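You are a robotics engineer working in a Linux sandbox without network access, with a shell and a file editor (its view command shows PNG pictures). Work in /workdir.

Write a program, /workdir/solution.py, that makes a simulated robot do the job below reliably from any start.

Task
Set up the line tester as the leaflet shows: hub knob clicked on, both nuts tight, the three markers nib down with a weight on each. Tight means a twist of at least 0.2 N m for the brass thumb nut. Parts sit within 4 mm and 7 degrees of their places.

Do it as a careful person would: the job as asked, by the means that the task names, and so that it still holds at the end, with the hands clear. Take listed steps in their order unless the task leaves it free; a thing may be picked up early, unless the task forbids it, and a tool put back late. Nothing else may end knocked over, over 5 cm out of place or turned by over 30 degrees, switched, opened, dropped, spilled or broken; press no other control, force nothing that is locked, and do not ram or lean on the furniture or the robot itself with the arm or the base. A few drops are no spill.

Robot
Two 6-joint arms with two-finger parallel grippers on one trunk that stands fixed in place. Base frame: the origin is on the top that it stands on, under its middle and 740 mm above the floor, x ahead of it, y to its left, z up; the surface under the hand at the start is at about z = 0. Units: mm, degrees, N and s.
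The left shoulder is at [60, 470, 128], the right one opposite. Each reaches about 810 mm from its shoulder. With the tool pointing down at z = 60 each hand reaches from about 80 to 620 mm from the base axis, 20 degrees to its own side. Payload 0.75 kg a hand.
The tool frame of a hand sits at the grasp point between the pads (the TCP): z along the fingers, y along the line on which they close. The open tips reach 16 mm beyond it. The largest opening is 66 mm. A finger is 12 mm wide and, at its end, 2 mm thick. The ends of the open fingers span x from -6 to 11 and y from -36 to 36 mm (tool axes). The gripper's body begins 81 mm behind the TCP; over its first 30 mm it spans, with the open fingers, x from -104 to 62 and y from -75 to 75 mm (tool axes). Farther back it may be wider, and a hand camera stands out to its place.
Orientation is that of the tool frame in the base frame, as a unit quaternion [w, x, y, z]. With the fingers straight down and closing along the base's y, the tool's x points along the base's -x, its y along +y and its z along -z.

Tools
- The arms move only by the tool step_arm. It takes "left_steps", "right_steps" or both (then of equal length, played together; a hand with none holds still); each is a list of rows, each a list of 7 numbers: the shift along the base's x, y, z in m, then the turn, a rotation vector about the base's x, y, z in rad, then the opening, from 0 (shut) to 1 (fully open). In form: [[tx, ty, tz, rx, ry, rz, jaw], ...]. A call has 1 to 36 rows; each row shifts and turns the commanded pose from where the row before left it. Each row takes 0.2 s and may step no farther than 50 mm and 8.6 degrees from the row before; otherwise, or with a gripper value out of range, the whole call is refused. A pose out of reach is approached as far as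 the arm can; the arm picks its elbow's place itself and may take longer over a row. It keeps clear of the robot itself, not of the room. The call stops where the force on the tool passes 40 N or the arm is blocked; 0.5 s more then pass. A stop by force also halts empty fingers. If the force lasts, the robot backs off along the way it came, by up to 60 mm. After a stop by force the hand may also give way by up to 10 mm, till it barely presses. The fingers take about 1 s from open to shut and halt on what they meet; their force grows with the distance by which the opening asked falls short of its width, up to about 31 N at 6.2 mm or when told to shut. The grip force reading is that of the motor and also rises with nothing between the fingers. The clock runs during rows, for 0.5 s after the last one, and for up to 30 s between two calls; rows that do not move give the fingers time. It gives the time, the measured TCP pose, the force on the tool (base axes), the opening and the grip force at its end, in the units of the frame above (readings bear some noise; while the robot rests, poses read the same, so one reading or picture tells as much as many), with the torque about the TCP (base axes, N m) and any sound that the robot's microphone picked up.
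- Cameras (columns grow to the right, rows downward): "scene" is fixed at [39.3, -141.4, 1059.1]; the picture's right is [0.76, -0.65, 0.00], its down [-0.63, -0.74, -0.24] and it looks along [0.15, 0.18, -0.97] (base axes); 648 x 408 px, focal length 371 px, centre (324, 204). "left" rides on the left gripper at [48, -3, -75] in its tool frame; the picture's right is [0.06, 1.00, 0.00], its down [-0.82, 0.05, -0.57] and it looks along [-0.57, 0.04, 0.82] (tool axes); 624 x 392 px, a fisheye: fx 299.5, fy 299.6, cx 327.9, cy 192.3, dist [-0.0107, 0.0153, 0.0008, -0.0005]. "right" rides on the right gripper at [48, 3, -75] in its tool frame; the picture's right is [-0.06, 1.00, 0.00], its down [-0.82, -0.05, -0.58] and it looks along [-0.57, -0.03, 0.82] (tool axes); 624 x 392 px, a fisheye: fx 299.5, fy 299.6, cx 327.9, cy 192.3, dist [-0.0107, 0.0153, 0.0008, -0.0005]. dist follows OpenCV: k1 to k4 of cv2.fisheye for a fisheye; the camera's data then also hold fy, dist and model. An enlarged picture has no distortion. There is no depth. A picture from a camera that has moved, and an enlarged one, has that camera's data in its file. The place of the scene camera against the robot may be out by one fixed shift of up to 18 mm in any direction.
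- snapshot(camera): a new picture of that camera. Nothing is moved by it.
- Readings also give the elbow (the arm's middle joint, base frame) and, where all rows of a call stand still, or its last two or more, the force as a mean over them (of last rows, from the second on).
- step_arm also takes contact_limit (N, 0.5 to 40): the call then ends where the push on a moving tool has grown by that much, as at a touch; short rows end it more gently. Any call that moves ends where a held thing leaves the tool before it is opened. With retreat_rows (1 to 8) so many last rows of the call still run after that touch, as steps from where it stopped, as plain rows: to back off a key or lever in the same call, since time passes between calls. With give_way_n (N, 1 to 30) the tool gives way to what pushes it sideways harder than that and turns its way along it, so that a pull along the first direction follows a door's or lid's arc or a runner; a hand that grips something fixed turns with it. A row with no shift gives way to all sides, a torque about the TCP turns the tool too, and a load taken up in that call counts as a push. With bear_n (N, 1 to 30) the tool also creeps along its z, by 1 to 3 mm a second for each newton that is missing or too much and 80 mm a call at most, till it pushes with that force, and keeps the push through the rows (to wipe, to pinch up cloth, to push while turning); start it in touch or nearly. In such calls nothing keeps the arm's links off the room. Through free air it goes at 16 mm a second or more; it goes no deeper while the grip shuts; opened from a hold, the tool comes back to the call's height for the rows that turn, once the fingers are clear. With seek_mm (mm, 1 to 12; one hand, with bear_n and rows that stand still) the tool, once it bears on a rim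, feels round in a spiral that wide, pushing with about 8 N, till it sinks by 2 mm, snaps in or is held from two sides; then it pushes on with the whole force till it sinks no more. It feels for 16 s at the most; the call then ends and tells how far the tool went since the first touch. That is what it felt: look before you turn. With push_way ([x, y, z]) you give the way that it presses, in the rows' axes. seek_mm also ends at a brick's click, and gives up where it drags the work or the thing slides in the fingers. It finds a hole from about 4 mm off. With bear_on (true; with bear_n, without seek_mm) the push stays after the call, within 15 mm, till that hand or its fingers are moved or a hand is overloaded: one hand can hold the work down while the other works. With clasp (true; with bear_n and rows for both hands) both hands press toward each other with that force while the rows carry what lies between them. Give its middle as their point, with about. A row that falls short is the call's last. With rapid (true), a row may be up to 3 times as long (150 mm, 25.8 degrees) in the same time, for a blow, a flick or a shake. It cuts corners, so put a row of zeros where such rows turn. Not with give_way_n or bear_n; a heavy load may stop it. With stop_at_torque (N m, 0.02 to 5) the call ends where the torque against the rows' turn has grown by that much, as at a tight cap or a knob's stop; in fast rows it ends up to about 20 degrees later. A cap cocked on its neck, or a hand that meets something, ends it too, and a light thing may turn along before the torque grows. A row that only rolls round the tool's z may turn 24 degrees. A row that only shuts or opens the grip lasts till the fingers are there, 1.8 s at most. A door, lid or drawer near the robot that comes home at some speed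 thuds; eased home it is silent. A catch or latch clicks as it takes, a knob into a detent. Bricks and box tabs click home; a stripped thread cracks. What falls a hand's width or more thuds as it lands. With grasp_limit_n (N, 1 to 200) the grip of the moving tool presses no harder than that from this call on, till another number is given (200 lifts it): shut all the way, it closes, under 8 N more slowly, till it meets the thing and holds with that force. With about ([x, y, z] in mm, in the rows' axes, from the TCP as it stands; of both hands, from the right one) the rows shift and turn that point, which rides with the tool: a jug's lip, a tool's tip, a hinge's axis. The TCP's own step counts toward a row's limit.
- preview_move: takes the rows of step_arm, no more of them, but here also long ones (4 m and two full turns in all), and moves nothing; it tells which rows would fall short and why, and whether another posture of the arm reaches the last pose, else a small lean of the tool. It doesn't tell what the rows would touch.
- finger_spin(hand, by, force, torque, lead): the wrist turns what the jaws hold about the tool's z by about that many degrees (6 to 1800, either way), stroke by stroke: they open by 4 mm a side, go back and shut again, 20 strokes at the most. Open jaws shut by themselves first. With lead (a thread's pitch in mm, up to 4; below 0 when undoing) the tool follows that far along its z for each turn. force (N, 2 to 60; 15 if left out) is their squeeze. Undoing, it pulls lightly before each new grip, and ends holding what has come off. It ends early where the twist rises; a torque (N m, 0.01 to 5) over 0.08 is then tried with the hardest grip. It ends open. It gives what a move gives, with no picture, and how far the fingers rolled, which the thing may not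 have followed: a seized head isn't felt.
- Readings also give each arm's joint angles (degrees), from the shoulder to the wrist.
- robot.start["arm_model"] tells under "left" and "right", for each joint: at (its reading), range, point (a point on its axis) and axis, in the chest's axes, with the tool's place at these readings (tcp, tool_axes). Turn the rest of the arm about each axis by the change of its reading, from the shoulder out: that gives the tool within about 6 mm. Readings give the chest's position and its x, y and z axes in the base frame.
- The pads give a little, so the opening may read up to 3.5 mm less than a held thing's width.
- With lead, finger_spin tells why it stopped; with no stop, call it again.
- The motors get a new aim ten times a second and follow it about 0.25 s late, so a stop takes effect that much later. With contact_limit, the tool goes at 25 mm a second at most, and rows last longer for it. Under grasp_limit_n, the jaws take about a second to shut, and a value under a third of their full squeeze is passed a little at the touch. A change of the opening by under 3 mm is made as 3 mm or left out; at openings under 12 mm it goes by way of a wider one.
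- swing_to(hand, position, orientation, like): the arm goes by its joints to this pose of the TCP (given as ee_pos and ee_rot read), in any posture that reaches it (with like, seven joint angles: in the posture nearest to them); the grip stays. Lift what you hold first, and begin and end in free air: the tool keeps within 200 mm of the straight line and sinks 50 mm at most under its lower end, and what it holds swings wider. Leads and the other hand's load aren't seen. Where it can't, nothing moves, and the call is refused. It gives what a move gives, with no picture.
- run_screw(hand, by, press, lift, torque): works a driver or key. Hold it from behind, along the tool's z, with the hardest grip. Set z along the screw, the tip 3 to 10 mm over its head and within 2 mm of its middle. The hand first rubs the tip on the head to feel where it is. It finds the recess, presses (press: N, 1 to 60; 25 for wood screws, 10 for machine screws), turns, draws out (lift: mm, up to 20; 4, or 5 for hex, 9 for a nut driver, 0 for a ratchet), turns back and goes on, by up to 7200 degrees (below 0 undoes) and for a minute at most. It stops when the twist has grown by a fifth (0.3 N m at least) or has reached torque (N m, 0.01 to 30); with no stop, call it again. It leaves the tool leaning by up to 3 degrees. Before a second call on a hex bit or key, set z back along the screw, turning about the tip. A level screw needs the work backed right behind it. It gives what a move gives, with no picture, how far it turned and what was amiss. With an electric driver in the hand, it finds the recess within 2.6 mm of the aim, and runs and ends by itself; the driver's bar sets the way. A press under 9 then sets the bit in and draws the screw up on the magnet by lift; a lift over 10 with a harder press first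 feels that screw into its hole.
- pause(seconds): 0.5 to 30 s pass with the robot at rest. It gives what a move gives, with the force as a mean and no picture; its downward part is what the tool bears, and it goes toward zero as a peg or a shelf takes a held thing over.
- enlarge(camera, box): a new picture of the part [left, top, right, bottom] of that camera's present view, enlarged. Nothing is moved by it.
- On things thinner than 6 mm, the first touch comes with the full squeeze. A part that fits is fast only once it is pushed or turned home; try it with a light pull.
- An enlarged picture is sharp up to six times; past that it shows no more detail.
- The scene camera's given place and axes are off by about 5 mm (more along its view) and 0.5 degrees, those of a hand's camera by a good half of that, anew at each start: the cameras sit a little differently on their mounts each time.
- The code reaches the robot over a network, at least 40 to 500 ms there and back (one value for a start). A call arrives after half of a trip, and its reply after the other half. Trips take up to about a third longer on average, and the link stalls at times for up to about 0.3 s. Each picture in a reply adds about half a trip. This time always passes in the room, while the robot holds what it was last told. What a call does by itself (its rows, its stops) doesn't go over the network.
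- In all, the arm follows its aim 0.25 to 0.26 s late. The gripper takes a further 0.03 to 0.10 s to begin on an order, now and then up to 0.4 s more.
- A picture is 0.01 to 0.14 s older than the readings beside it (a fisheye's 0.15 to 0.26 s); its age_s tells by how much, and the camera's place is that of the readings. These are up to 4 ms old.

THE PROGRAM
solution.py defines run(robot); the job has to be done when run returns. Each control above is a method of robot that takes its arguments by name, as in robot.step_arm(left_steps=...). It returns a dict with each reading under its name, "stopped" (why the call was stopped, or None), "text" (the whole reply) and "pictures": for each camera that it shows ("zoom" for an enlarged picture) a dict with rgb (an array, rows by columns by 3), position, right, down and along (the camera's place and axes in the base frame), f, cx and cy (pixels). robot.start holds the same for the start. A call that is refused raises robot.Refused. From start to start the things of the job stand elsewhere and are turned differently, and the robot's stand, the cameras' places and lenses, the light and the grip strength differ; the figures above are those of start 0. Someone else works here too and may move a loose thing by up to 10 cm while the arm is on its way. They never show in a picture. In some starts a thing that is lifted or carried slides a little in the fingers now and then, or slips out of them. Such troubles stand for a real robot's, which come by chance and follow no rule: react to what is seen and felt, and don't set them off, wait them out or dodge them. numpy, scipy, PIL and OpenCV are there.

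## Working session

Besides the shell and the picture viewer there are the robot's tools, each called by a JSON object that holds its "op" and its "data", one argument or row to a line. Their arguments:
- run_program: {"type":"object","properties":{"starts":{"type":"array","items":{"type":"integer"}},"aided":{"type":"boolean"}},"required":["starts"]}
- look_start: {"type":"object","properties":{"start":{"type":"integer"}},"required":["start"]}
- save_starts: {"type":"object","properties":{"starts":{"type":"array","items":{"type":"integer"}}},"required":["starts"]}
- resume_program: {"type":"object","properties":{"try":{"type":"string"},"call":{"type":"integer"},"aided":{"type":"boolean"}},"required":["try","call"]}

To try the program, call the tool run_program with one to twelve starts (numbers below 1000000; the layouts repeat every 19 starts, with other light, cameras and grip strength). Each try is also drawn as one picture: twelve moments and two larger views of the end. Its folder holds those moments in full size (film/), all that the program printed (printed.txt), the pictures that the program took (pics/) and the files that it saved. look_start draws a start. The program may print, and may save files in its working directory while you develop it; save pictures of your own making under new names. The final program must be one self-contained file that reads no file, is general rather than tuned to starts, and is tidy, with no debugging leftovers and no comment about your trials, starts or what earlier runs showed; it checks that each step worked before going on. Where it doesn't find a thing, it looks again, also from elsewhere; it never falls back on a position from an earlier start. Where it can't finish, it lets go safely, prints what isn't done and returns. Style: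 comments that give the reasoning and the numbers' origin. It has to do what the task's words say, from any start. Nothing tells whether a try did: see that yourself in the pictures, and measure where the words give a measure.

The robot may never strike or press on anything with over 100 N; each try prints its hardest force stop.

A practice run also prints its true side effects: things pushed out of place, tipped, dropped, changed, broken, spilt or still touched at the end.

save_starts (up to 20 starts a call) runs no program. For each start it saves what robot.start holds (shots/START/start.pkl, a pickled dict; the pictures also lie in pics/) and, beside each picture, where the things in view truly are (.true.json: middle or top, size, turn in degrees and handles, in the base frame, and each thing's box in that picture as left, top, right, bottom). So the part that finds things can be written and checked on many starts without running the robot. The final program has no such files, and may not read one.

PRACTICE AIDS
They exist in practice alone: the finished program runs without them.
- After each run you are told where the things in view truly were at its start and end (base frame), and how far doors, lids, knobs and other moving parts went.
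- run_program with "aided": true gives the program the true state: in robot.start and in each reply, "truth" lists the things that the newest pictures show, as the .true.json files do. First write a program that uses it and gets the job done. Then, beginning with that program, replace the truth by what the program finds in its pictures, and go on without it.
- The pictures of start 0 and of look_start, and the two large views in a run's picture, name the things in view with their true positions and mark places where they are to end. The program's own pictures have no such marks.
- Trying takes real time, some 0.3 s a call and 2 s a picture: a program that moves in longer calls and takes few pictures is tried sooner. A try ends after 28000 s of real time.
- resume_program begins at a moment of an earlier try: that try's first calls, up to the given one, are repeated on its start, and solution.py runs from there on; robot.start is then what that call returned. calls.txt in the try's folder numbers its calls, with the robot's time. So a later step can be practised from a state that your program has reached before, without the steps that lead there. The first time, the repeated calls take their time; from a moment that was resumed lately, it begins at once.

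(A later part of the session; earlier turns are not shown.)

```bash
cd /workdir && cat src/10_geometry.py src/20_vision.py
```

```text
import collections
import contextlib
import copy
import functools
import itertools
import re

import cv2
import numpy as np
from scipy import ndimage
from scipy.spatial import ConvexHull
from scipy.spatial.transform import Rotation

# ---------------------------------------------------------------------------
# Poses and shapes. Lengths are in mm, angles in radians; a pose is a 4 x 4 matrix.
# ---------------------------------------------------------------------------

DEG = np.pi / 180
X, Y, Z = np.eye(3)
# An edge is given as points and tangents. A tangent's length is its boldness: how much it counts.
FAINT = 0.35  # for edges that show less than half of the time, such as the crease of a bevel


def unit(v):
    return v / (np.linalg.norm(v, axis=-1, keepdims=True) + 1e-12)


def length(v):
    return float(np.linalg.norm(v))


def rot(vector):
    return cv2.Rodrigues(np.asarray(vector, float))[0]


def ry(a):
    c, s = np.cos(a), np.sin(a)
    return np.array([[c, 0, s], [0, 1, 0], [-s, 0, c]])


def rz(a):
    c, s = np.cos(a), np.sin(a)
    return np.array([[c, -s, 0], [s, c, 0], [0, 0, 1]])


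def rotvec(matrix):
    return Rotation.from_matrix(matrix).as_rotvec()


def pose(position=(0, 0, 0), axes=None):
    T = np.eye(4)
    T[:3, 3] = position
    if axes is not None:
        T[:3, :3] = axes
    return T


def shift(x=0, y=0, z=0):
    return pose((x, y, z))


def turn(vector):
    return pose(axes=rot(vector))


def inv(T):
    return pose(-T[:3, :3].T @ T[:3, 3], T[:3, :3].T)


def apply(T, points):
    return np.asarray(points, float) @ T[:3, :3].T + T[:3, 3]


def twist(motion, about):
    """The rigid motion that turns by motion[3:] about a point and shifts by motion[:3]."""
    R = rot(motion[3:])
    return pose(about + motion[:3] - R @ about, R)


def difference(A, B):
    """Shift and rotation vector that lead from pose B to pose A."""
    return np.r_[A[:3, 3] - B[:3, 3], rotvec(A[:3, :3] @ B[:3, :3].T)]


def between(A, B, share):
    return twist(difference(B, A) * share, A[:3, 3]) @ A


def angle(a, b):
    return float(np.arccos(np.clip(unit(a) @ unit(b), -1, 1)))


def align(a, b):
    """The least rotation that takes direction a to direction b."""
    axis = np.cross(a, b)
    if length(axis) < 1e-9:
        axis = np.cross(a, X if abs(a[0]) < 0.9 else Y)
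    return rot(unit(axis) * angle(a, b))


def circle(radius, z, count, at=(0, 0)):
    """Points and tangents of a level circle."""
    a = (np.arange(count) + 0.5) * 2 * np.pi / count
    c, s = np.cos(a), np.sin(a)
    return np.c_[at[0] + radius * c, at[1] + radius * s, np.full(count, z)], np.c_[-s, c, 0 * a]


def line(a, b, step):
    """Points and tangents of a straight edge, without its very ends."""
    count = int(np.clip(length(b - a) / step, 1, 70))
    share = (np.arange(count)[:, None] + 0.7) / (count + 0.4)
    return a + share * (b - a), np.tile(unit(b - a), (count, 1))


def ring_count(radius, step):
    return int(np.clip(2 * np.pi * radius / step, 12, 120))


class Box:
    def __init__(self, low, high, seen=True):
        self.low, self.high, self.seen = np.array(low, float), np.array(high, float), seen
        self.hulls = [np.array(list(itertools.product(*zip(low, high))), float)]

    def edges(self, eye, step):
        """The rim of the top face; the foot lies in its own shadow and is left out."""
        if not self.seen:
            return []
        (x0, y0, _), (x1, y1, z) = self.low, self.high
        corners = np.array([[x0, y0, z], [x1, y0, z], [x1, y1, z], [x0, y1, z]])
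        return [line(corners[k - 1], corners[k], step) for k in range(4)]

    def distance(self, points):
        beyond = np.maximum(self.low - points, points - self.high)
        return np.linalg.norm(np.maximum(beyond, 0), axis=1) + np.minimum(beyond.max(1), 0)


class Drum:
    """An upright cylinder whose rims may be bevelled. A polished side mirrors the bench, and hardly shows."""

    def __init__(self, radius, foot, top, bevel=(0, 0), at=(0, 0), seen=True, foot_seen=True, side=1.0):
        self.radius, self.foot, self.top, self.bevel = radius, foot, top, bevel
        self.at, self.seen, self.foot_seen, self.side = np.array(at, float), seen, foot_seen, side
        self.hulls = [np.vstack([circle(radius - 0.1, z, 14 if radius < 60 else 28, at)[0]
                                 for z in (foot + bevel[0], top - bevel[1])])]

    def edges(self, eye, step):
        """Rims that border a face turned to the eye, and the two lines of the outline."""
        if not self.seen:
            return []
        r, found = self.radius, []
        ends = [(self.top, 1, self.bevel[1])] + [(self.foot, -1, self.bevel[0])] * self.foot_seen
        for z, up, bevel in ends:
            rims = [(r, z, (0, up), (1, 0))] if not bevel else [
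                (r - bevel, z, (0, up), (1, up)), (r, z - up * bevel, (1, up), (1, 0))]
            for radius, height, *normals in rims:
                points, tangents = circle(radius, height, ring_count(radius, step), self.at)
                sight = eye - points
                outward = sight[:, 0] * tangents[:, 1] - sight[:, 1] * tangents[:, 0]
                inner, outer = (a * outward + b * sight[:, 2] > 0 for a, b in normals)
                boldness = np.where(inner, 1, self.side) if height == z else np.where(inner & outer, FAINT, self.side)
                found.append((points[inner | outer], (tangents * boldness[:, None])[inner | outer]))
        toward = eye[:2] - self.at
        if length(toward) > 1.1 * r:
            for side in (-1, 1):
                a = np.arctan2(toward[1], toward[0]) + side * np.arccos(r / length(toward))
                xy = self.at + r * np.array([np.cos(a), np.sin(a)])
                points, tangents = line(np.r_[xy, self.foot + self.bevel[0]], np.r_[xy, self.top - self.bevel[1]],
                                        step * length(eye - np.r_[xy, self.top]) / length(toward))
                found.append((points, tangents * self.side))
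        return found

    def distance(self, points):
        out = np.hypot(*(points[:, :2] - self.at).T) - self.radius
        over = np.maximum(self.foot - points[:, 2], points[:, 2] - self.top)
        return np.hypot(np.maximum(out, 0), np.maximum(over, 0)) + np.minimum(np.maximum(out, over), 0)


class Hull:
    """A convex solid that is only ever in the way: its edges are not looked for."""

    def __init__(self, corners):
        self.hulls = [np.array(corners, float)]
        self.faces = ConvexHull(self.hulls[0]).equations

    def edges(self, eye, step):
        return []

    def distance(self, points):
        return (points @ self.faces[:, :3].T + self.faces[:, 3]).max(1)


class Mark:
    """A circle on a face that looks up (1) or down (-1): a hole's mouth, or a printed dot."""

    hulls = []

    def __init__(self, radius, z, up=1, bevel=0, at=(0, 0)):
        self.radius, self.z, self.up, self.bevel, self.at = radius, z, up, bevel, np.array(at, float)

    def edges(self, eye, step):
        steep = unit(eye - np.r_[self.at, self.z])[2] * self.up
        count = ring_count(self.radius, step)
        found = [circle(self.radius + self.bevel, self.z, count, self.at)] if steep > 0.15 else []
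        # The inner rim of a 45 degree bevel shows all round only from more than 45 degrees.
        if self.bevel and steep > 0.72:
            found.append(circle(self.radius, self.z - self.up * self.bevel, count, self.at))
        return found


class Body:
    """A rigid thing: its shapes in its own frame, and where it is believed to be."""

    def __init__(self, shapes, T=None):
        self.shapes, self.T = shapes, np.eye(4) if T is None else T
        self.solids = [shape for shape in shapes if shape.hulls]
        self.planes = [np.unique(ConvexHull(shape.hulls[0]).equations.round(5), axis=0) for shape in self.solids]
        self.corners = np.vstack([shape.hulls[0] for shape in self.solids])
        self.middle = (self.corners.min(0) + self.corners.max(0)) / 2
        self.size = np.linalg.norm(self.corners - self.middle, axis=1).max()

    @property
    def centre(self):
        return apply(self.T, self.middle)

    def at(self, T):
        """The same thing in another place."""
        twin = copy.copy(self)
        twin.T = T
        return twin

    def edges(self, eye, apart):
        """Points on the edges that face the eye, a given angle apart, and their tangents."""
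        eye = apply(inv(self.T), eye)
        step = max(length(eye - self.middle), 60) * apart
        points, tangents = [np.zeros((0, 3))], [np.zeros((0, 3))]
        for shape in self.shapes:
            found = shape.edges(eye, step)
            if found:
                p, t = map(np.vstack, zip(*found))
                free = np.ones(len(p), bool)
                for solid, planes in zip(self.solids, self.planes):
                    if solid is not shape:
                        free &= ~blocked(planes, p, eye, 0.3 if shape.hulls else 3)
                points.append(p[free])
                tangents.append(t[free])
        return apply(self.T, np.vstack(points)), np.vstack(tangents) @ self.T[:3, :3].T

    def hides(self, points, eye, margin=0):
        back = inv(self.T)
        points, eye = apply(back, points), apply(back, eye)
        return np.any([blocked(planes - [0, 0, 0, margin], points, eye, 2 + 2 * margin)
                       for planes in self.planes], axis=0)

    def distance(self, points):
        local = apply(inv(self.T), points)
        return np.min([shape.distance(local) for shape in self.solids], axis=0)


def blocked(planes, points, eye, skip):
    """Whether a convex solid stands between each point and the eye, the first mm left aside."""
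    sight = eye - points
    reach = np.linalg.norm(sight, axis=1)
    slope = (sight / reach[:, None]) @ planes[:, :3].T
    slope[np.abs(slope) < 1e-9] = 1e-9
    cut = -(points @ planes[:, :3].T + planes[:, 3]) / slope
    enters = np.where(slope < 0, cut, skip).max(1, initial=skip)
    leaves = np.minimum(np.where(slope > 0, cut, 1e9).min(1, initial=1e9), reach)
    return leaves > enters + 0.2
# ---------------------------------------------------------------------------
# Seeing: the known shapes are laid over the edges in a picture.
# ---------------------------------------------------------------------------

class View:
    """An enlarged (undistorted) picture and the pose of the camera that took it."""

    def __init__(self, picture):
        self.rgb = np.ascontiguousarray(picture['rgb'])
        # The square root evens out the contrast of dark and bright things.
        roots = np.float32(np.sqrt(np.arange(256) / max(np.percentile(self.rgb[::3, ::3], 70), 10)) * 100)
        self.tone = cv2.GaussianBlur(roots[self.rgb], (0, 0), 0.6)
        axes = np.c_[picture['right'], picture['down'], picture['along']]
        self.T = pose(picture['position'], rot(rotvec(axes)))
        self.f = picture['f']
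        self.centre = np.array([picture['cx'], picture['cy']]) - 0.5
        self.size = np.array(self.rgb.shape[1::-1])
        self.grain = max(0.12, float(np.median(np.abs(self.tone[:, 2:] - self.tone[:, :-2]))) / 2)
        self.screens = []  # parts of the robot that are in this picture
        self.explained = np.zeros(self.rgb.shape[:2], np.uint8)  # pixels that a search leaves aside

    @property
    def eye(self):
        return self.T[:3, 3]

    def project(self, points):
        local = (points - self.eye) @ self.T[:3, :3]
        return self.f * local[..., :2] / np.maximum(local[..., 2:], 1e-3) + self.centre

    def ray(self, pixels):
        flat = (np.asarray(pixels, float) - self.centre) / self.f
        return unit(np.concatenate([flat, np.ones_like(flat[..., :1])], -1) @ self.T[:3, :3].T)

    def inside(self, pixels, border=3):
        return np.all((pixels > border) & (pixels < self.size - 1 - border), axis=-1)

    def shows(self, points, others=(), margin=0.0, border=3):
        """Which points are in the picture, and not behind the robot or other things."""
        shown = self.inside(self.project(points), border)
        for body in [*self.screens, *others]:
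            index = np.flatnonzero(shown)
            rays, middle = unit(points[index] - self.eye), body.centre - self.eye
            index = index[np.linalg.norm(np.cross(rays, middle), axis=1) < body.size + margin]
            if len(index):
                shown[index] = ~body.hides(points[index], self.eye, margin)
        return shown

    def explain(self, bodies):
        """Sets aside the outlines of known things, so that a search does not take them for a part's."""
        self.explained[:] = 0
        for body in [*self.screens, *bodies]:
            for hull in (solid.hulls[0] for solid in body.solids):
                for corners in (apply(body.T, hull), apply(body.T, hull[hull[:, 2] == hull[:, 2].max()])):
                    depth = (corners - self.eye) @ self.T[:3, 2]
                    if depth.min() > 5:
                        outline = cv2.convexHull(self.project(corners).round().astype(np.int32))
                        cv2.polylines(self.explained, [outline], True, 1, int(min(2 * self.f / depth.mean(), 12)) + 1)

    def normals(self, points, tangents):
        pixels = self.project(points)
        along = unit(self.project(points + 0.1 * tangents) - pixels)
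        return pixels, along[..., ::-1] * [1, -1]

    def colour(self, points):
        """The name of the colour at these points. The bench is near grey, which takes out the cast."""
        neutral = np.median(self.rgb[::4, ::4], axis=(0, 1))
        red, green, blue = np.median(sample(self.rgb, self.project(points)[None])[0], axis=0) / neutral + 0.05
        if red > 1.7 * green:
            return 'red'
        return 'yellow' if red > 1.5 * blue else 'blue' if blue > 1.5 * red else 'grey'

    def contrast(self, pixels, normals, reach):
        """Strength of the colour step across each edge, at each pixel up to reach from it."""
        across = np.arange(-reach - 1, reach + 2)[None, :, None] * normals[:, None]
        along = (normals[:, ::-1] * [1, -1])[:, None]
        tone = sum(sample(self.tone, pixels[:, None] + across + k * along) for k in (-2, -1, 0, 1, 2)) / 5
        return np.sqrt(np.mean((tone[:, 2:] - tone[:, :-2]) ** 2, axis=2)) / 2

    def edges_near(self, pixels, normals, reach):
        """Offsets (pixels) of the steps across each edge, and how sure each is (0 to 1)."""
        step = self.contrast(pixels, normals, reach + 3)
        before, here, after = step[:, 2:-4], step[:, 3:-3], step[:, 4:-2]
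        peak = (here > before) & (here >= after)
        offset = np.arange(-reach, reach + 1) + np.clip(
            0.5 * (after - before) / (2 * here - before - after + 1e-6), -0.5, 0.5)
        # A true edge is sharp; shadows and shading fall off over more than three pixels.
        sharp = np.maximum(here - 0.8 * np.minimum(step[:, :-6], step[:, 6:]) - self.grain, 0)
        peak &= sample(self.explained, pixels[:, None] + offset[..., None] * normals[:, None]) == 0
        return offset, peak * sharp ** 2 / (sharp ** 2 + (0.35 + self.grain) ** 2)


def sample(image, pixels):
    pixels = np.clip(pixels, -9, 9999).astype(np.float32)
    return cv2.remap(image, pixels[..., 0], pixels[..., 1], cv2.INTER_LINEAR, borderMode=cv2.BORDER_REPLICATE)


def visible_edges(view, bodies, others=(), spacing=7, margin=0.0):
    points, tangents = [np.zeros((0, 3))], [np.zeros((0, 3))]
    for body in bodies:
        p, t = body.edges(view.eye, spacing / view.f)
        shown = view.shows(p, [b for b in (*bodies, *others) if b is not body], margin)
        points.append(p[shown])
        tangents.append(t[shown])
    points, tangents = np.vstack(points), np.vstack(tangents)
    new = view.explained[tuple(view.project(points).round().astype(int).T[::-1])] == 0
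    return points[new], tangents[new]


class Fit:
    """The rigid motion that lays edges onto pictures.

    sights: (view, points, tangents) for each picture. freedom: one row (shift, turn about the
    point) for each way in which they may move, as long as the expected error. slack: the mm by
    which the pictures may disagree among themselves. Every step near an edge draws on it,
    weighted by a bell whose width shrinks from blur to one pixel.
    """

    def __init__(self, sights, freedom, about, blur=4.0, slack=0.0):
        self.sights = [sight for sight in sights if len(sight[1])]
        self.freedom, self.about, self.slack = np.array(freedom, float).reshape(-1, 6), about, slack
        ways = len(self.freedom)
        boldness = np.concatenate([np.linalg.norm(tangents, axis=1) for _, _, tangents in sights] + [[]])
        self.amount, self.motion, self.hits = np.zeros(ways + 2 * len(self.sights)), np.eye(4), 0 * boldness
        information = prior = np.eye(len(self.amount))
        while self.sights:
            rates, offsets, sure = self.measure(int(2.5 * blur) + 2)
            change = np.zeros(len(self.amount))
            for _ in range(4):
                miss = offsets - (rates @ change)[:, None]
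                pull = sure * np.exp(-0.5 * (miss / blur) ** 2)
                # Neighbouring points err alike, so each counts as good to 1.5 bell widths only.
                pull *= (boldness / (pull.sum(1) + 0.15) / (1.5 * blur) ** 2)[:, None]
                information = (rates.T * pull.sum(1)) @ rates + prior
                change += np.linalg.solve(information, rates.T @ (pull * miss).sum(1) - self.amount - change)
            self.amount += change
            self.motion = twist(self.amount[:ways] @ self.freedom, about)
            if blur <= 0.8:
                self.hits = boldness * (sure * np.exp(-0.5 * (miss / 1.1) ** 4)).max(1)
                break
            blur = max(0.8, blur * 0.62)
        self.count = boldness.sum()
        self.share = self.hits.sum() / max(self.count, 1)
        self.evidence = self.hits.sum() - 0.45 * (boldness ** 1.5).sum()  # edges found, against edges missed
        self.spread = self.freedom.T @ np.linalg.inv(information)[:ways, :ways] @ self.freedom

    def measure(self, reach):
        """How fast each edge point moves across its edge with each amount, and the steps near it."""
        rates, offsets, sure = [], [], []
        for k, (view, points, tangents) in enumerate(self.sights):
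            moved = apply(self.motion, points)
            pixels, normals = view.normals(moved, tangents @ self.motion[:3, :3].T)
            local = (moved - view.eye) @ view.T[:3, :3]
            depth = np.maximum(local[:, 2:], 5)
            lean = (normals * local[:, :2]).sum(1, keepdims=True) / depth
            gain = (np.c_[normals, -lean] * view.f / depth) @ view.T[:3, :3].T
            nudge = np.eye(len(self.amount))[len(self.freedom) + 2 * k:][:2] * self.slack * view.f / depth.mean()
            rates.append(normals @ nudge)
            rates[-1][:, :len(self.freedom)] = (
                np.c_[gain, np.cross(moved - apply(self.motion, self.about), gain)] @ self.freedom.T)
            found = view.edges_near(pixels + nudge @ self.amount, normals, reach)
            offsets.append(found[0])
            sure.append(found[1] * view.inside(pixels)[:, None])
        return np.vstack(rates), np.vstack(offsets), np.vstack(sure)


def freedom(shifts=(), turns=()):
    return np.array([np.r_[s, 0, 0, 0] for s in shifts] + [np.r_[0, 0, 0, t] for t in turns], float)


def any_way(mm, degrees):
    return freedom(np.eye(3) * mm, np.eye(3) * degrees * DEG)


def edge_maps(view, width):
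    """For eight directions, how near each pixel is to an edge across that direction."""
    dx, dy = (cv2.Sobel(view.tone, cv2.CV_32F, *order) / 8 for order in ((1, 0), (0, 1)))
    xx, xy, yy = (cv2.GaussianBlur(m.mean(2), (0, 0), 0.7) for m in (dx * dx, dx * dy, dy * dy))
    step = np.sqrt(np.hypot(xx - yy, 2 * xy))
    sharp = cv2.morphologyEx(step, cv2.MORPH_TOPHAT, np.ones((7, 7), np.uint8))
    sharp *= step > 0.6 * cv2.dilate(step, np.ones((3, 3), np.uint8))  # a strong edge is no wider than a weak one
    sure = sharp ** 2 / (sharp ** 2 + (0.25 + view.grain) ** 2)
    sure[view.explained > 0] = 0
    twice = np.arctan2(2 * xy, xx - yy)
    maps = []
    for k in range(8):
        one = (sure * np.maximum(np.cos(twice - k * np.pi / 4), 0) ** 4).astype(np.float32)
        one = cv2.dilate(one, np.ones((2 * int(width / 2) + 1,) * 2, np.uint8))
        maps.append(cv2.GaussianBlur(one, (0, 0), max(0.4, width / 2)))
    return np.array(maps)


def direction(normals):
    return np.round(np.arctan2(normals[..., 1], normals[..., 0]) * 8 / np.pi).astype(int) % 8


def edge_scores(view, maps, pixels, normals):
    """How well edges at these pixels agree with the picture; 0 outside of it."""
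    spot = np.round(np.clip(pixels, 0, view.size - 1)).astype(int)
    return maps[direction(normals), spot[..., 1], spot[..., 0]] * view.inside(pixels)


def search_turn(view, points, tangents, degrees, keep=4):
    """Turns of the scene about the camera, up to so many degrees, under which its edges fit best."""
    step = max(4.0 / view.f, degrees * DEG / 12)
    maps = edge_maps(view, step * view.f * 1.3)
    pick = np.linspace(0, len(points) - 1, min(len(points), 250)).astype(int)
    sight, normals = points[pick] - view.eye, view.normals(points[pick], tangents[pick])[1]
    fine, coarse = (np.arange(-int(degrees * DEG / s), int(degrees * DEG / s) + 1) * s for s in (step, 1.5 * step))
    grid = np.stack(np.meshgrid(coarse, fine, fine, indexing='ij'), -1)[..., ::-1]
    grid = grid @ align(Z, unit(sight).mean(0)).T
    score = np.zeros(grid.shape[:3])
    for k, layer in enumerate(grid):
        turned = sight @ Rotation.from_rotvec(layer.reshape(-1, 3)).as_matrix().transpose(0, 2, 1)
        score[k] = edge_scores(view, maps, view.project(turned + view.eye), normals).mean(1).reshape(score.shape[1:])
    peaks = np.argwhere(score == ndimage.maximum_filter(score, 3))
    peaks = sorted(map(tuple, peaks), key=lambda index: -score[index])[:keep]
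    return [twist(np.r_[0, 0, 0, grid[index]], view.eye) for index in peaks]
```

```bash
cd /workdir && cat src/30_kit.py src/40_arm.py src/45_hand.py
```

```text
# ---------------------------------------------------------------------------
# The kit. Its sizes were measured in close-ups, to about 0.3 mm. The tester's frame lies on the
# bench under the spindle, with the coloured dots toward -x. A part's frame lies in the middle of
# its foot, with z up as the leaflet has it mounted.
# ---------------------------------------------------------------------------

BOARD_TOP, PLATE_TOP, SPINDLE_TOP, POST_TOP = 9, 21, 41, 109
POSTS, HOLES, DOT_X = (-114, 114), (74, 34, -55), -86
STAND_RADIUS = 30
BLOCK_HOLES = [(-91, y, 13) for y in (215, 275, 335)]
PITCH, THREAD = 1.25, 7.6  # M8; a nut slides down its post to this far over the bridge

BOARD = Body([Box((-179.7, -380, 0), (139.7, 380, BOARD_TOP))])
PLATE = Body([Box((-94.6, -134.7, BOARD_TOP), (94.6, 134.7, PLATE_TOP)),
              Drum(4, PLATE_TOP, SPINDLE_TOP, (0, 1.5), foot_seen=False),
              *[Drum(4, PLATE_TOP, POST_TOP, (0, 1), (0, y), foot_seen=False) for y in POSTS],
              *[Mark(5.3, PLATE_TOP, at=(DOT_X, y)) for y in HOLES]])
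HOLDERS = [Body([Box((-107, 198, BOARD_TOP), (-73, 352, 64), seen=False)]),  # the markers' block
           Body([Drum(STAND_RADIUS, BOARD_TOP, 39, at=(50, -270), seen=False),  # the card's stand and its peg
                 Drum(6, 39, 47, at=(50, -270), seen=False)]),
           Body([Box((-176, y - 7, BOARD_TOP), (-124, y + 7, 19), seen=False) for y in (-70, 70)])]  # bridge rests
CLOTH = [(28, -444), (8, -444), (-45, -492), (-45, -640), (15, -700), (100, -560), (85, -482)]
KEEP_OFF = [Body([Hull([(x, y, z) for x, y in CLOTH for z in (0, 15)] + [*circle(50, 50, 8, (15, -550))[0]]),
                  Box((-110, -645, 0), (-45, -484, 30), seen=False)]),
            Body([Hull([(x, y, z) for x, z in ((163, 0), (298, 282), (330, 0)) for y in (-20, 412)])])]  # leaflet

# How a part may be found resting: (tilt of its axis in degrees, height over what is under it,
# number of headings to try). 26 degrees is a part with one side on the board's edge.
STANDS = [(0, 0, 1)]
TUMBLES = [(0, 0, 1), (26, 0, 8), (90, 0, 16), (180, 0, 1)]


class Kind(Body):
    """A sort of part. It is gripped across width, at one of the heights in grips."""

    def __init__(self, name, colour, shapes, width, grips, stances, seldom=(), count=1):
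        super().__init__(shapes)
        self.name, self.colour, self.count = name, colour, count
        self.width, self.grips, self.stances, self.seldom = width, grips, stances, seldom
        self.height, self.middle = self.corners[:, 2].max(), self.middle * Z
        self.kind, self.mounted, self.evidence = self, False, 0.0


RING = Kind('bearing ring', 'yellow', [Drum(16, 0, 8), Mark(4.5, 8, 1, 1), Mark(4.5, 0, -1, 1)],
            32, (8, 9.5), [(0, 0, 1), (26, 0, 12)], [(50, 0, 12), (90, 0, 16)])
TURNTABLE = Kind('turntable', 'grey', [Drum(85, 0, 8), Drum(8, 8, 30, (0, 1.5), foot_seen=False)],
                 16, (19,), STANDS, [(5, 0, 12), (10, 0, 12)])
CARD = Kind('card', 'grey', [Drum(80, 0, 2), Mark(8.75, 2)],
            2, (), [(0, 30, 1)], [(0, 0, 1), (8, 0, 12), (16, 0, 12)])
KNOB = Kind('hub knob', 'red', [Drum(14, 0, 24, (0, 1.5)), Mark(8.2, 0, -1, 1)], 28, (14,), TUMBLES)
SLEEVE = Kind('sleeve', 'grey', [Drum(10, 0, 58, side=0.7), Mark(4.5, 58, 1, 1), Mark(4.5, 0, -1, 1)],
              20, (44, 30), [(0, 0, 1), (90, 0, 15)], [(78, 0, 24)], count=2)
BRIDGE = Kind('bridge', 'yellow', [Box((-20, -130, 0), (20, 130, 12)),
                                   *[Mark(11.9, 12, 1, 1, (0, y)) for y in HOLES],
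                                   *[Mark(4.75, 12, 1, 1, (0, y)) for y in POSTS]],
              40, (5,), [(0, 10, 1)], [(0, 0, 120), (0, 10, 120)])
NUT = Kind('nut', 'yellow', [Drum(13, 4, 16), Drum(8, 0, 4), Mark(4.3, 16), Mark(4.3, 0, -1)],
           26, (10, 6.5), TUMBLES, count=2)
BUSH = Kind('bush', 'grey', [Drum(15, 12, 28), Drum(11.5, 0, 12), Mark(8.5, 28, 1, 2), Mark(8.5, 0, -1)],
            30, (23, 20, 16), TUMBLES, count=3)
MARKERS = {colour: Kind(name + ' marker', colour, [Drum(8, 122, 138, (0, 1)), Drum(8, 18, 122), Drum(3, 0, 18, seen=False)],
                        16, (120,), [(0, 4, 1)], [(90, 0, 60), (82, 0, 60)])
           for name, colour in (('black', 'grey'), ('blue', 'blue'), ('red', 'red'))}
WEIGHT = Kind('weight', 'grey', [Drum(12.5, 13, 22, (0, 1.5), side=FAINT), Drum(12.5, 0, 13, side=FAINT),
                                 Mark(8.4, 0, -1, 1)], 25, (12,), TUMBLES, count=3)
FLAT = [TURNTABLE, CARD, BRIDGE]  # others may come to lie on these
SMALL = [RING, KNOB, SLEEVE, NUT, BUSH, *MARKERS.values(), WEIGHT]


@functools.lru_cache(None)
def surface(kind):
    """Points all over a part, near enough to each other that no post passes between them."""
    axes = (np.linspace(a, b, int((b - a) / 7) + 2) for a, b in zip(kind.corners.min(0), kind.corners.max(0)))
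    grid = np.array(list(itertools.product(*axes)))
    return np.vstack([kind.corners, grid[kind.distance(grid) < 0.1]])
# ---------------------------------------------------------------------------
# The arm: kinematics, what its readings truly mean, and its moves.
# ---------------------------------------------------------------------------

UPPER_ARM, FOREARM, HAND = np.array([59.55, 0, 300]), 300.0, 199.7  # from robot.start['arm_model']


class Kinematics:
    """Waist, shoulder, elbow, forearm roll, wrist pitch and tool roll, signed as on the right arm."""

    def __init__(self, start, side):
        model = start['arm_model'][side]
        self.shoulder = np.round(np.add(start['chest position'], model['point'][1]))
        self.signs = np.array([1, 0, 0, 1, 0, 1]) * (np.sign(model['axis'][0][2]) - 1) + 1
        self.limits = np.sort(np.delete(model['range'], 2, axis=0) * self.signs[:, None]) * DEG

    def from_reading(self, degrees):
        return np.delete(degrees, 2) * self.signs * DEG

    def to_reading(self, q):
        return np.insert(q * self.signs / DEG, 2, 0).tolist()

    def chain(self, q, longer=(0, 0)):
        """Elbow, wrist and tool pose."""
        R = rz(q[0]) @ ry(q[1])
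        elbow = self.shoulder + R @ (UPPER_ARM + longer[0] * Z)
        R = R @ ry(q[2])
        wrist = elbow + R[:, 2] * (FOREARM + longer[1])
        R = R @ rz(q[3]) @ ry(q[4]) @ rz(q[5])
        return elbow, wrist, pose(wrist + R[:, 2] * HAND, R)

    def forward(self, q):
        return self.chain(q)[2]

    def inverse(self, T, near=None):
        """Joint angles for a tool pose, or None out of reach. The wrist bends down, or as in near."""
        wrist = T[:3, 3] - T[:3, 2] * HAND - self.shoulder
        upper, crook = np.hypot(UPPER_ARM[0], UPPER_ARM[2]), np.arctan2(UPPER_ARM[0], UPPER_ARM[2])
        cosine = (wrist @ wrist - upper ** 2 - FOREARM ** 2) / (2 * upper * FOREARM)
        if abs(cosine) > 1:
            return None
        waist, elbow = np.arctan2(wrist[1], wrist[0]), np.arccos(cosine)
        lean = (np.arctan2(np.hypot(wrist[0], wrist[1]), wrist[2])
                - np.arctan2(FOREARM * np.sin(elbow), upper + FOREARM * cosine))
        M = (rz(waist) @ ry(lean + elbow)).T @ T[:3, :3]
        q = np.array([waist, lean - crook, elbow + crook, np.arctan2(M[1, 2], M[0, 2]),
                      np.arccos(np.clip(M[2, 2], -1, 1)), np.arctan2(M[2, 1], -M[2, 0])])
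        if near is not None and near[4] < 0:
            q = q * [1, 1, 1, 1, -1, 1] + np.pi * np.array([0, 0, 0, 1, 0, 1])
        return q if near is None else near + (q - near + np.pi) % (2 * np.pi) - np.pi

    def room(self, q):
        """Degrees to the nearest joint stop, to a straight elbow or to a straight wrist."""
        if q is None:
            return -99.0
        stops = min((q - self.limits[:, 0]).min(), (self.limits[:, 1] - q).min())
        return min(stops / DEG, (q[2] / DEG - 24) * 0.6, abs(q[4]) / DEG - 14)


class Calibration:
    """Where the tool truly is for a given reading: a Kalman filter fed by the hand's camera.

    The state: six joint offsets, the sag of shoulder, elbow and wrist, two link lengths, the
    arm's place against the tester, the tool's seat on the wrist, and a local rest that is
    forgotten as the arm moves on.
    """

    LOCAL = np.r_[[0.7] * 3, [0.15 * DEG] * 3]
    DOUBT = np.r_[[2.5 * DEG] * 6, [0.7 * DEG] * 3, 3, 3, 12, 12, 2, [1] * 3, [0.4 * DEG] * 3, LOCAL]

    def __init__(self, kinematics):
        self.kinematics, self.where = kinematics, None
        self.state, self.covariance = np.zeros(len(self.DOUBT)), np.diag(self.DOUBT ** 2)

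    def lasting_state(self):
        return np.r_[self.state[:20], np.zeros(6)]

    def true_pose(self, q, state=None):
        s = self.state if state is None else state
        sag = s[6:9] * [np.sin(q[1] + 0.2) + 0.6 * np.sin(q[1] + q[2]), np.sin(q[1] + q[2]),
                        np.cos(q[1] + q[2]) * np.sin(q[4]) + np.sin(q[1] + q[2]) * np.cos(q[3]) * np.cos(q[4])]
        T = self.kinematics.chain(q + s[:6] + [0, sag[0], sag[1], 0, sag[2], 0], s[9:11])[2]
        T = pose(s[11:14]) @ T @ pose(s[14:17], rot(s[17:20]))
        return twist(s[20:], T[:3, 3]) @ T

    def joints_for(self, T, near=None, rounds=3):
        """The joint readings at which the tool truly has this pose, or None out of reach."""
        aim = T
        for _ in range(rounds):
            q = self.kinematics.inverse(aim, near)
            if q is None:
                return None
            aim = aim @ inv(self.true_pose(q)) @ T
        return self.kinematics.inverse(aim, q)

    def move_to(self, q):
        kept = 1.0 if self.where is None else np.exp(-length((q - self.where) * [1, 1, 1, 0.5, 0.5, 0.3]) / 0.6)
        scale = np.r_[np.ones(20), np.full(6, kept)]
        self.state, self.where = self.state * scale, q
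        self.covariance = self.covariance * np.outer(scale, scale)
        self.covariance[20:, 20:] += np.diag(self.LOCAL ** 2) * (1.03 - kept ** 2)

    def rates(self, q):
        T = self.true_pose(q)
        return np.array([difference(self.true_pose(q, self.state + step), T) / step.max()
                         for step in np.diag(self.DOUBT * 1e-3)]).T

    def doubt(self, q):
        """The expected error of the tool's pose, as the freedom of a fit."""
        H = self.rates(q)
        return np.linalg.cholesky(H @ self.covariance @ H.T).T

    def learn(self, q, seen, spread):
        before = self.state
        spread = spread + np.diag(np.r_[[0.1] * 3, [0.02 * DEG] * 3] ** 2)
        for _ in range(3):
            H = self.rates(q)
            gain = self.covariance @ H.T @ np.linalg.inv(H @ self.covariance @ H.T + spread)
            self.state = before + gain @ (difference(seen, self.true_pose(q)) + H @ (self.state - before))
        rest = np.eye(len(before)) - gain @ H
        self.covariance = rest @ self.covariance @ rest.T + gain @ spread @ gain.T


class Lens:
    """Turns a wanted field of view into the box that enlarge takes."""

    def __init__(self, picture):
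        self.focal = np.array([picture['f'], picture.get('fy', picture['f'])])
        self.centre = np.array([picture['cx'], picture['cy']])
        self.size = np.array(np.shape(picture['rgb'])[1::-1])
        self.fisheye = picture.get('model') == 'fisheye'

    def box(self, direction, half):
        """A flat box about a direction in the camera's axes; the picture comes back taller."""
        middle = direction[:2] / max(direction[2], 0.2 * length(direction))
        flat = middle + np.array([[-half, 0], [0, 0], [half, 0]])
        if self.fisheye:
            radius = np.linalg.norm(flat, axis=1, keepdims=True) + 1e-9
            flat = flat * np.arctan(radius) / radius
        pixels = flat * self.focal + self.centre
        row = np.clip((pixels[:, 1].min() + pixels[:, 1].max()) / 2, 1, self.size[1] - 1)
        left = np.clip(pixels[0, 0], 0, self.size[0] - 40)
        right = np.clip(pixels[2, 0], left + 40, self.size[0])
        return [int(round(v)) for v in (left, row - 1, right, row + 1)]
# ---------------------------------------------------------------------------
# The hand: its shape, its moves and its camera.
# ---------------------------------------------------------------------------

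OPEN = 66.0
# Sections through a finger, measured with the other hand's camera: z, the span of x, and the
# inner and outer face counted from half the opening.
FINGER = np.array([(15.6, -1.5, 8.5, 0, 1.7), (-4.4, -8.7, 11.8, 0.5, 12.2), (-38, -20, 17, 3, 21),
                   (-50, -27, 27, 3, 23), (-78, -19, 19, 3, 23)])
# The fingers' rail, its drive, the two cameras and the wrist.
PALM = [Box((-20, -75, -108), (20, 75, -80)), Box((0, -30, -108), (38, 30, -80)),
        Box((43, -13, -95), (63, 13, -70)), Box((-104, -22, -140), (-55, 22, -92)),
        Box((-33, -33, -230), (33, 33, -108))]
PAD = np.array([2.5, 0, 9])  # where on the pads a part's axis is to lie
TIP = np.array([3.3, 0, 15.8])  # the end of the shut fingers
AHEAD = np.array([0, -0.36, 1])  # in a hand camera's axes, the middle of the band that the fingers leave free


class Trouble(Exception):
    """A step did not go as planned. It is tried again after a fresh look at the bench."""


class NoWay(Trouble):
    """Raised before anything has moved."""


@functools.lru_cache(None)
def gripper(opening):
    """The gripper as solids, to tell what it hides."""
    sections = [[(x, opening / 2 + y, z) for x in (x0 - 1, x1 + 1) for y in (y0 - 0.5, y1 + 1)]
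                for z, x0, x1, y0, y1 in FINGER + [1, 0, 0, 0, 0]]
    fingers = [Hull(np.array(a + b) * [1, side, 1]) for a, b in zip(sections, sections[1:]) for side in (-1, 1)]
    return Body(fingers + [PALM[0], *PALM[3:]])


@functools.lru_cache(None)
def gripper_skin(opening):
    """Points on the gripper, and the room that each wants: none at the tips, 7 mm at the palm."""
    points = []
    for z in (15.6, 12, 8, 4, 0, -4.4, -10, -16, -23, -30, -38, -44, -50, -60, -70):
        x0, x1, y0, y1 = (np.interp(-z, -FINGER[:, 0], FINGER[:, k]) for k in range(1, 5))
        points += [(x, side * (opening / 2 + y), z) for x in np.linspace(x0, x1, 3 if z > 0 else 5)
                   for y in (y0, y1) for side in (-1, 1)]
    for box in PALM:
        grid = np.array(list(itertools.product(*(np.linspace(a, b, int((b - a) / 22) + 2)
                                                 for a, b in zip(box.low, box.high)))))
        points += grid[box.distance(grid) > -1].tolist()
    points = np.array(points)
    return points, np.interp(-points[:, 2], (-16, 10, 80), (0, 1, 7))


def eased(count):
    return (1 - np.cos(np.arange(1, count + 1) * np.pi / count)) / 2


def droop(q):
    """How far the arm's own weight turns each joint past its command (command against reading)."""
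    forearm = q[1] + q[2]
    return DEG * np.array([0, 0.8 * np.sin(q[1] + 0.2) + 0.5 * np.sin(forearm) + 0.1, 0.4 * np.sin(forearm),
                           -0.7 * np.sin(forearm) * np.sin(q[3]) * np.sin(q[4]),
                           0.7 * (np.cos(forearm) * np.sin(q[4]) + np.sin(forearm) * np.cos(q[3]) * np.cos(q[4])), 0])


class Hand:
    """One arm. q is what its joints read, and T where its tool then truly is."""

    DRAG = np.array([0.18, 0.6, 0.28, 0.2, 0.2, 0.2]) * DEG  # friction stops a joint this far short
    REST = np.array([0, -18, 92, 0, 100, 0]) * DEG  # folded up beside the board, the tool 300 mm high
    LEVEL = np.array([0, -25, 135, 0, -25, 0]) * DEG  # the same with the wrist bent up, for the card

    def __init__(self, robot, side):
        self.robot, self.side = robot, side
        self.kinematics = Kinematics(robot.start, side)
        self.calibration = Calibration(self.kinematics)
        self.q = self.kinematics.from_reading(robot.start[side + '_joint angles'])
        self.snaps = 0  # how often a push fit was heard to go home
        self.read(robot.start)
        picture = robot.start['pictures'][side]
        self.lens = Lens(picture)
        self.mount = self.given_mount = inv(self.kinematics.forward(self.q)) @ View(picture).T
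        self.jaw, self.trim = OPEN, np.zeros(6)
        self.part = self.hold = self.source = None  # what is in the fingers, its pose in the tool's frame, and where it lay
        self.taken_at = None  # the tool's pose when it was picked up
        self.lose_track()

    @property
    def T(self):
        return self.calibration.true_pose(self.q)

    @property
    def aim(self):
        return self.calibration.true_pose(self.wanted)

    def read(self, reply):
        axes = Rotation.from_quat(np.roll(reply[self.side + '_ee_rot'], -1)).as_matrix()
        q = self.kinematics.inverse(pose(reply[self.side + '_ee_pos'], axes),
                                    self.kinematics.from_reading(reply[self.side + '_joint angles']))
        self.q = self.q if q is None else q
        self.width = reply[self.side + '_grip_width']
        self.twist = -np.dot(reply[self.side + '_ft_torque'], axes[:, 2])
        self.snaps += bool(re.search('heard.*(snap|click)', reply.get('text', '')))
        return reply

    def lose_track(self):
        """After a stop or a move of the robot's own, its command is known only from the readings."""
        self.wanted, self.heading, self.in_step = self.q, np.zeros(6), False
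        self.command = self.kinematics.forward(self.q - droop(self.q))

    def swing_to(self, q):
        """Rows are relative; this is the one call that sets the command outright."""
        command = self.kinematics.forward(q - droop(q))
        try:
            self.read(self.robot.swing_to(
                hand=self.side, position=command[:3, 3].tolist(), like=self.kinematics.to_reading(q),
                orientation=np.roll(Rotation.from_matrix(command[:3, :3]).as_quat(), 1).tolist()))
        except self.robot.Refused:
            return False
        self.lose_track()
        if length(self.q - q) < 5 * DEG:
            self.wanted, self.command, self.in_step = q, command, True
        return self.in_step

    def get_in_step(self):
        """If this is refused, the estimate is still good to a few mm, which the next approach takes up."""
        return self.in_step or self.swing_to(self.wanted)

    def play(self, rows, **options):
        for k in range(0, len(rows), 36):
            steps = [[*map(float, row), self.jaw / OPEN] for row in rows[k:k + 36]]
            reply = self.read(self.robot.step_arm(**{self.side + '_steps': steps}, **options))
            if reply['stopped'] or 'out of reach' in reply['text']:
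                self.lose_track()
                if 'torque grew' in reply['text']:
                    break
                if self.part and 'left the tool' in reply['text']:
                    self.part.T, self.part = self.T @ self.hold, None
                raise Trouble(f'the {self.side} arm stopped: {reply["stopped"] or "out of reach"}')
        return reply

    def follow(self, postures, still=1):
        """Goes through the postures, one a row, with the command set ahead by droop and friction."""
        rows = []
        for q in postures:
            self.heading = np.clip(self.heading + (q - self.wanted) / (0.1 * DEG), -1, 1)
            command = self.kinematics.forward(q - droop(q) + self.heading * self.DRAG + self.trim)
            step = difference(command, self.command)
            count = int(max(length(step[:3]) / 48, length(step[3:]) / (8.4 * DEG))) + 1
            rows += [step * [1e-3, 1e-3, 1e-3, 1, 1, 1] / count] * count
            self.wanted, self.command = q, command
        return self.play(rows + [np.zeros(6)] * still)

    def swing(self, a, b, pace=22):
        """Postures from a to b, on average about pace mm apart at the hand, slow at both ends."""
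        span = length((b - a) * [450, 450, 350, 200, 200, 220])
        return [a + (b - a) * share for share in eased(int(span / pace) + 2)] if span > 0.5 else []

    def joints_for(self, T, near=None):
        q = self.calibration.joints_for(T, self.wanted if near is None else near)
        if self.kinematics.room(q) < -3:
            raise Trouble(f'a pose is out of the {self.side} arm\'s reach')
        return q

    def glide(self, T, pace=8, still=1):
        """Moves the tool straight to T."""
        start = self.aim
        step = difference(T, start)
        count = int((length(step[:3]) + 150 * length(step[3:])) / pace) + 2
        return self.follow([self.joints_for(between(start, T, share)) for share in eased(count)], still)

    def approach(self, T, way=-Z):
        """Comes to T along way, and returns by how much the tool missed it.

        A joint with friction ends in the same place only if it comes from the same side. So each
        gets a short run-up in the sense in which it is to go on, and what it misses by is added
        to its command from then on.
        """
        q = self.joints_for(T)
        run = q - self.joints_for(pose(-12 * way) @ T, q)
        run = np.where(run < 0, -1, 1) * np.maximum(np.abs(run), 0.4 * DEG)
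        self.follow(self.swing(self.wanted, q - run, 14) + [q - run * rest for rest in (1, 0.6, 0.3, 0.1, 0)], 2)
        # Only part of it: the encoders count in steps of 0.09 degrees, which is 0.7 mm at the hand.
        self.trim = np.clip(self.trim + 0.6 * (q - self.q), -2 * DEG, 2 * DEG)
        return difference(self.T, T)

    def slacken(self):
        """Takes the allowance for friction out of the command, so that the arm follows what it holds."""
        self.heading = np.zeros(6)
        self.follow([self.wanted], 0)

    def roll(self, turn, pace=23, **options):
        """Turns the last joint alone, pace degrees a row. Returns whether it got there before a twist stopped it."""
        count, axis = int(abs(turn) / DEG / pace) + 1, self.command[:3, 2]
        self.command, self.wanted = self.command @ pose(axes=rz(turn)), self.wanted + turn * np.eye(6)[5]
        return not self.play([np.r_[0, 0, 0, axis * turn / count]] * count, **options)['stopped']

    def set_jaw(self, opening):
        self.jaw = float(np.clip(opening, 0, OPEN))
        return self.play([np.zeros(6)] * 2)

    def body(self):
        return gripper(round(self.width)).at(self.T)

    def links(self):
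        """The upper arm and the forearm, as generous drums."""
        joints = [self.kinematics.shoulder, *self.kinematics.chain(self.q)[:2]]
        return [LINK.at(pose(a, align(Z, b - a))) for a, b in zip(joints, joints[1:])]

    def skin(self, q, opening):
        """Points on the gripper and in the forearm at a posture, and the room that each wants."""
        T = self.calibration.true_pose(q)
        points, room = gripper_skin(round(opening))
        forearm = np.linspace(self.kinematics.chain(q)[0], apply(T, -HAND * Z), 9)
        return np.vstack([apply(T, points), forearm]), np.r_[room, np.full(9, 50)]

    def look(self, point, radius):
        """A picture of so many mm round a point."""
        local = apply(inv(self.T @ self.mount), point)
        return self.picture(local, np.clip(radius / max(local[2], 1), 0.17, 0.95))

    def picture(self, direction, half):
        view = View(self.robot.enlarge(camera=self.side, box=self.lens.box(direction, half))['pictures']['zoom'])
        q = self.kinematics.inverse(view.T @ inv(self.given_mount), self.q)
        self.q = self.q if q is None else q
        self.calibration.move_to(self.q)
        return self.place(view)

    def place(self, view):
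        view.T = self.T @ self.mount
        if self.part:
            self.part.T = self.T @ self.hold
        view.screens = [self.body()]
        return view

    def find_own_fingers(self):
        """The camera sits some mm off its given place; the fingertips' outline tells where."""
        sights = []
        for opening in (20, OPEN):
            self.set_jaw(opening)
            view = self.look(apply(self.T, 10 * Z), 52)
            view.T = self.given_mount
            near, far = (np.array([x, self.width / 2 - 0.16, 15.6]) for x in (8.5, -1.5))
            outer = near + 1.7 * Y
            outline = [(near, far), (near, outer), (far, far + (-7.2, 2, -20)), (outer, outer + (3.3, 10.5, -20))]
            edges = [line(a * (1, side, 1), b * (1, side, 1), 1.2) for a, b in outline for side in (-1, 1)]
            sights.append((view, *map(np.vstack, zip(*edges))))
        fits = []
        for offset in itertools.product((-2.5, 0, 2.5), (-2.5, 0, 2.5), (-2, 2)):
            start = pose(self.given_mount[:3, :3] @ offset)
            fit = Fit([(v, apply(start, p), t) for v, p, t in sights], any_way(3, 0.1), self.given_mount[:3, 3], 7)
            fits.append((fit.share, fit.motion @ start))
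        share, motion = max(fits, key=lambda entry: entry[0])
        if share > 0.7:
            self.mount = inv(motion) @ self.given_mount
        return share > 0.7


LINK = Body([Drum(55, -40, 340, seen=False)])
```

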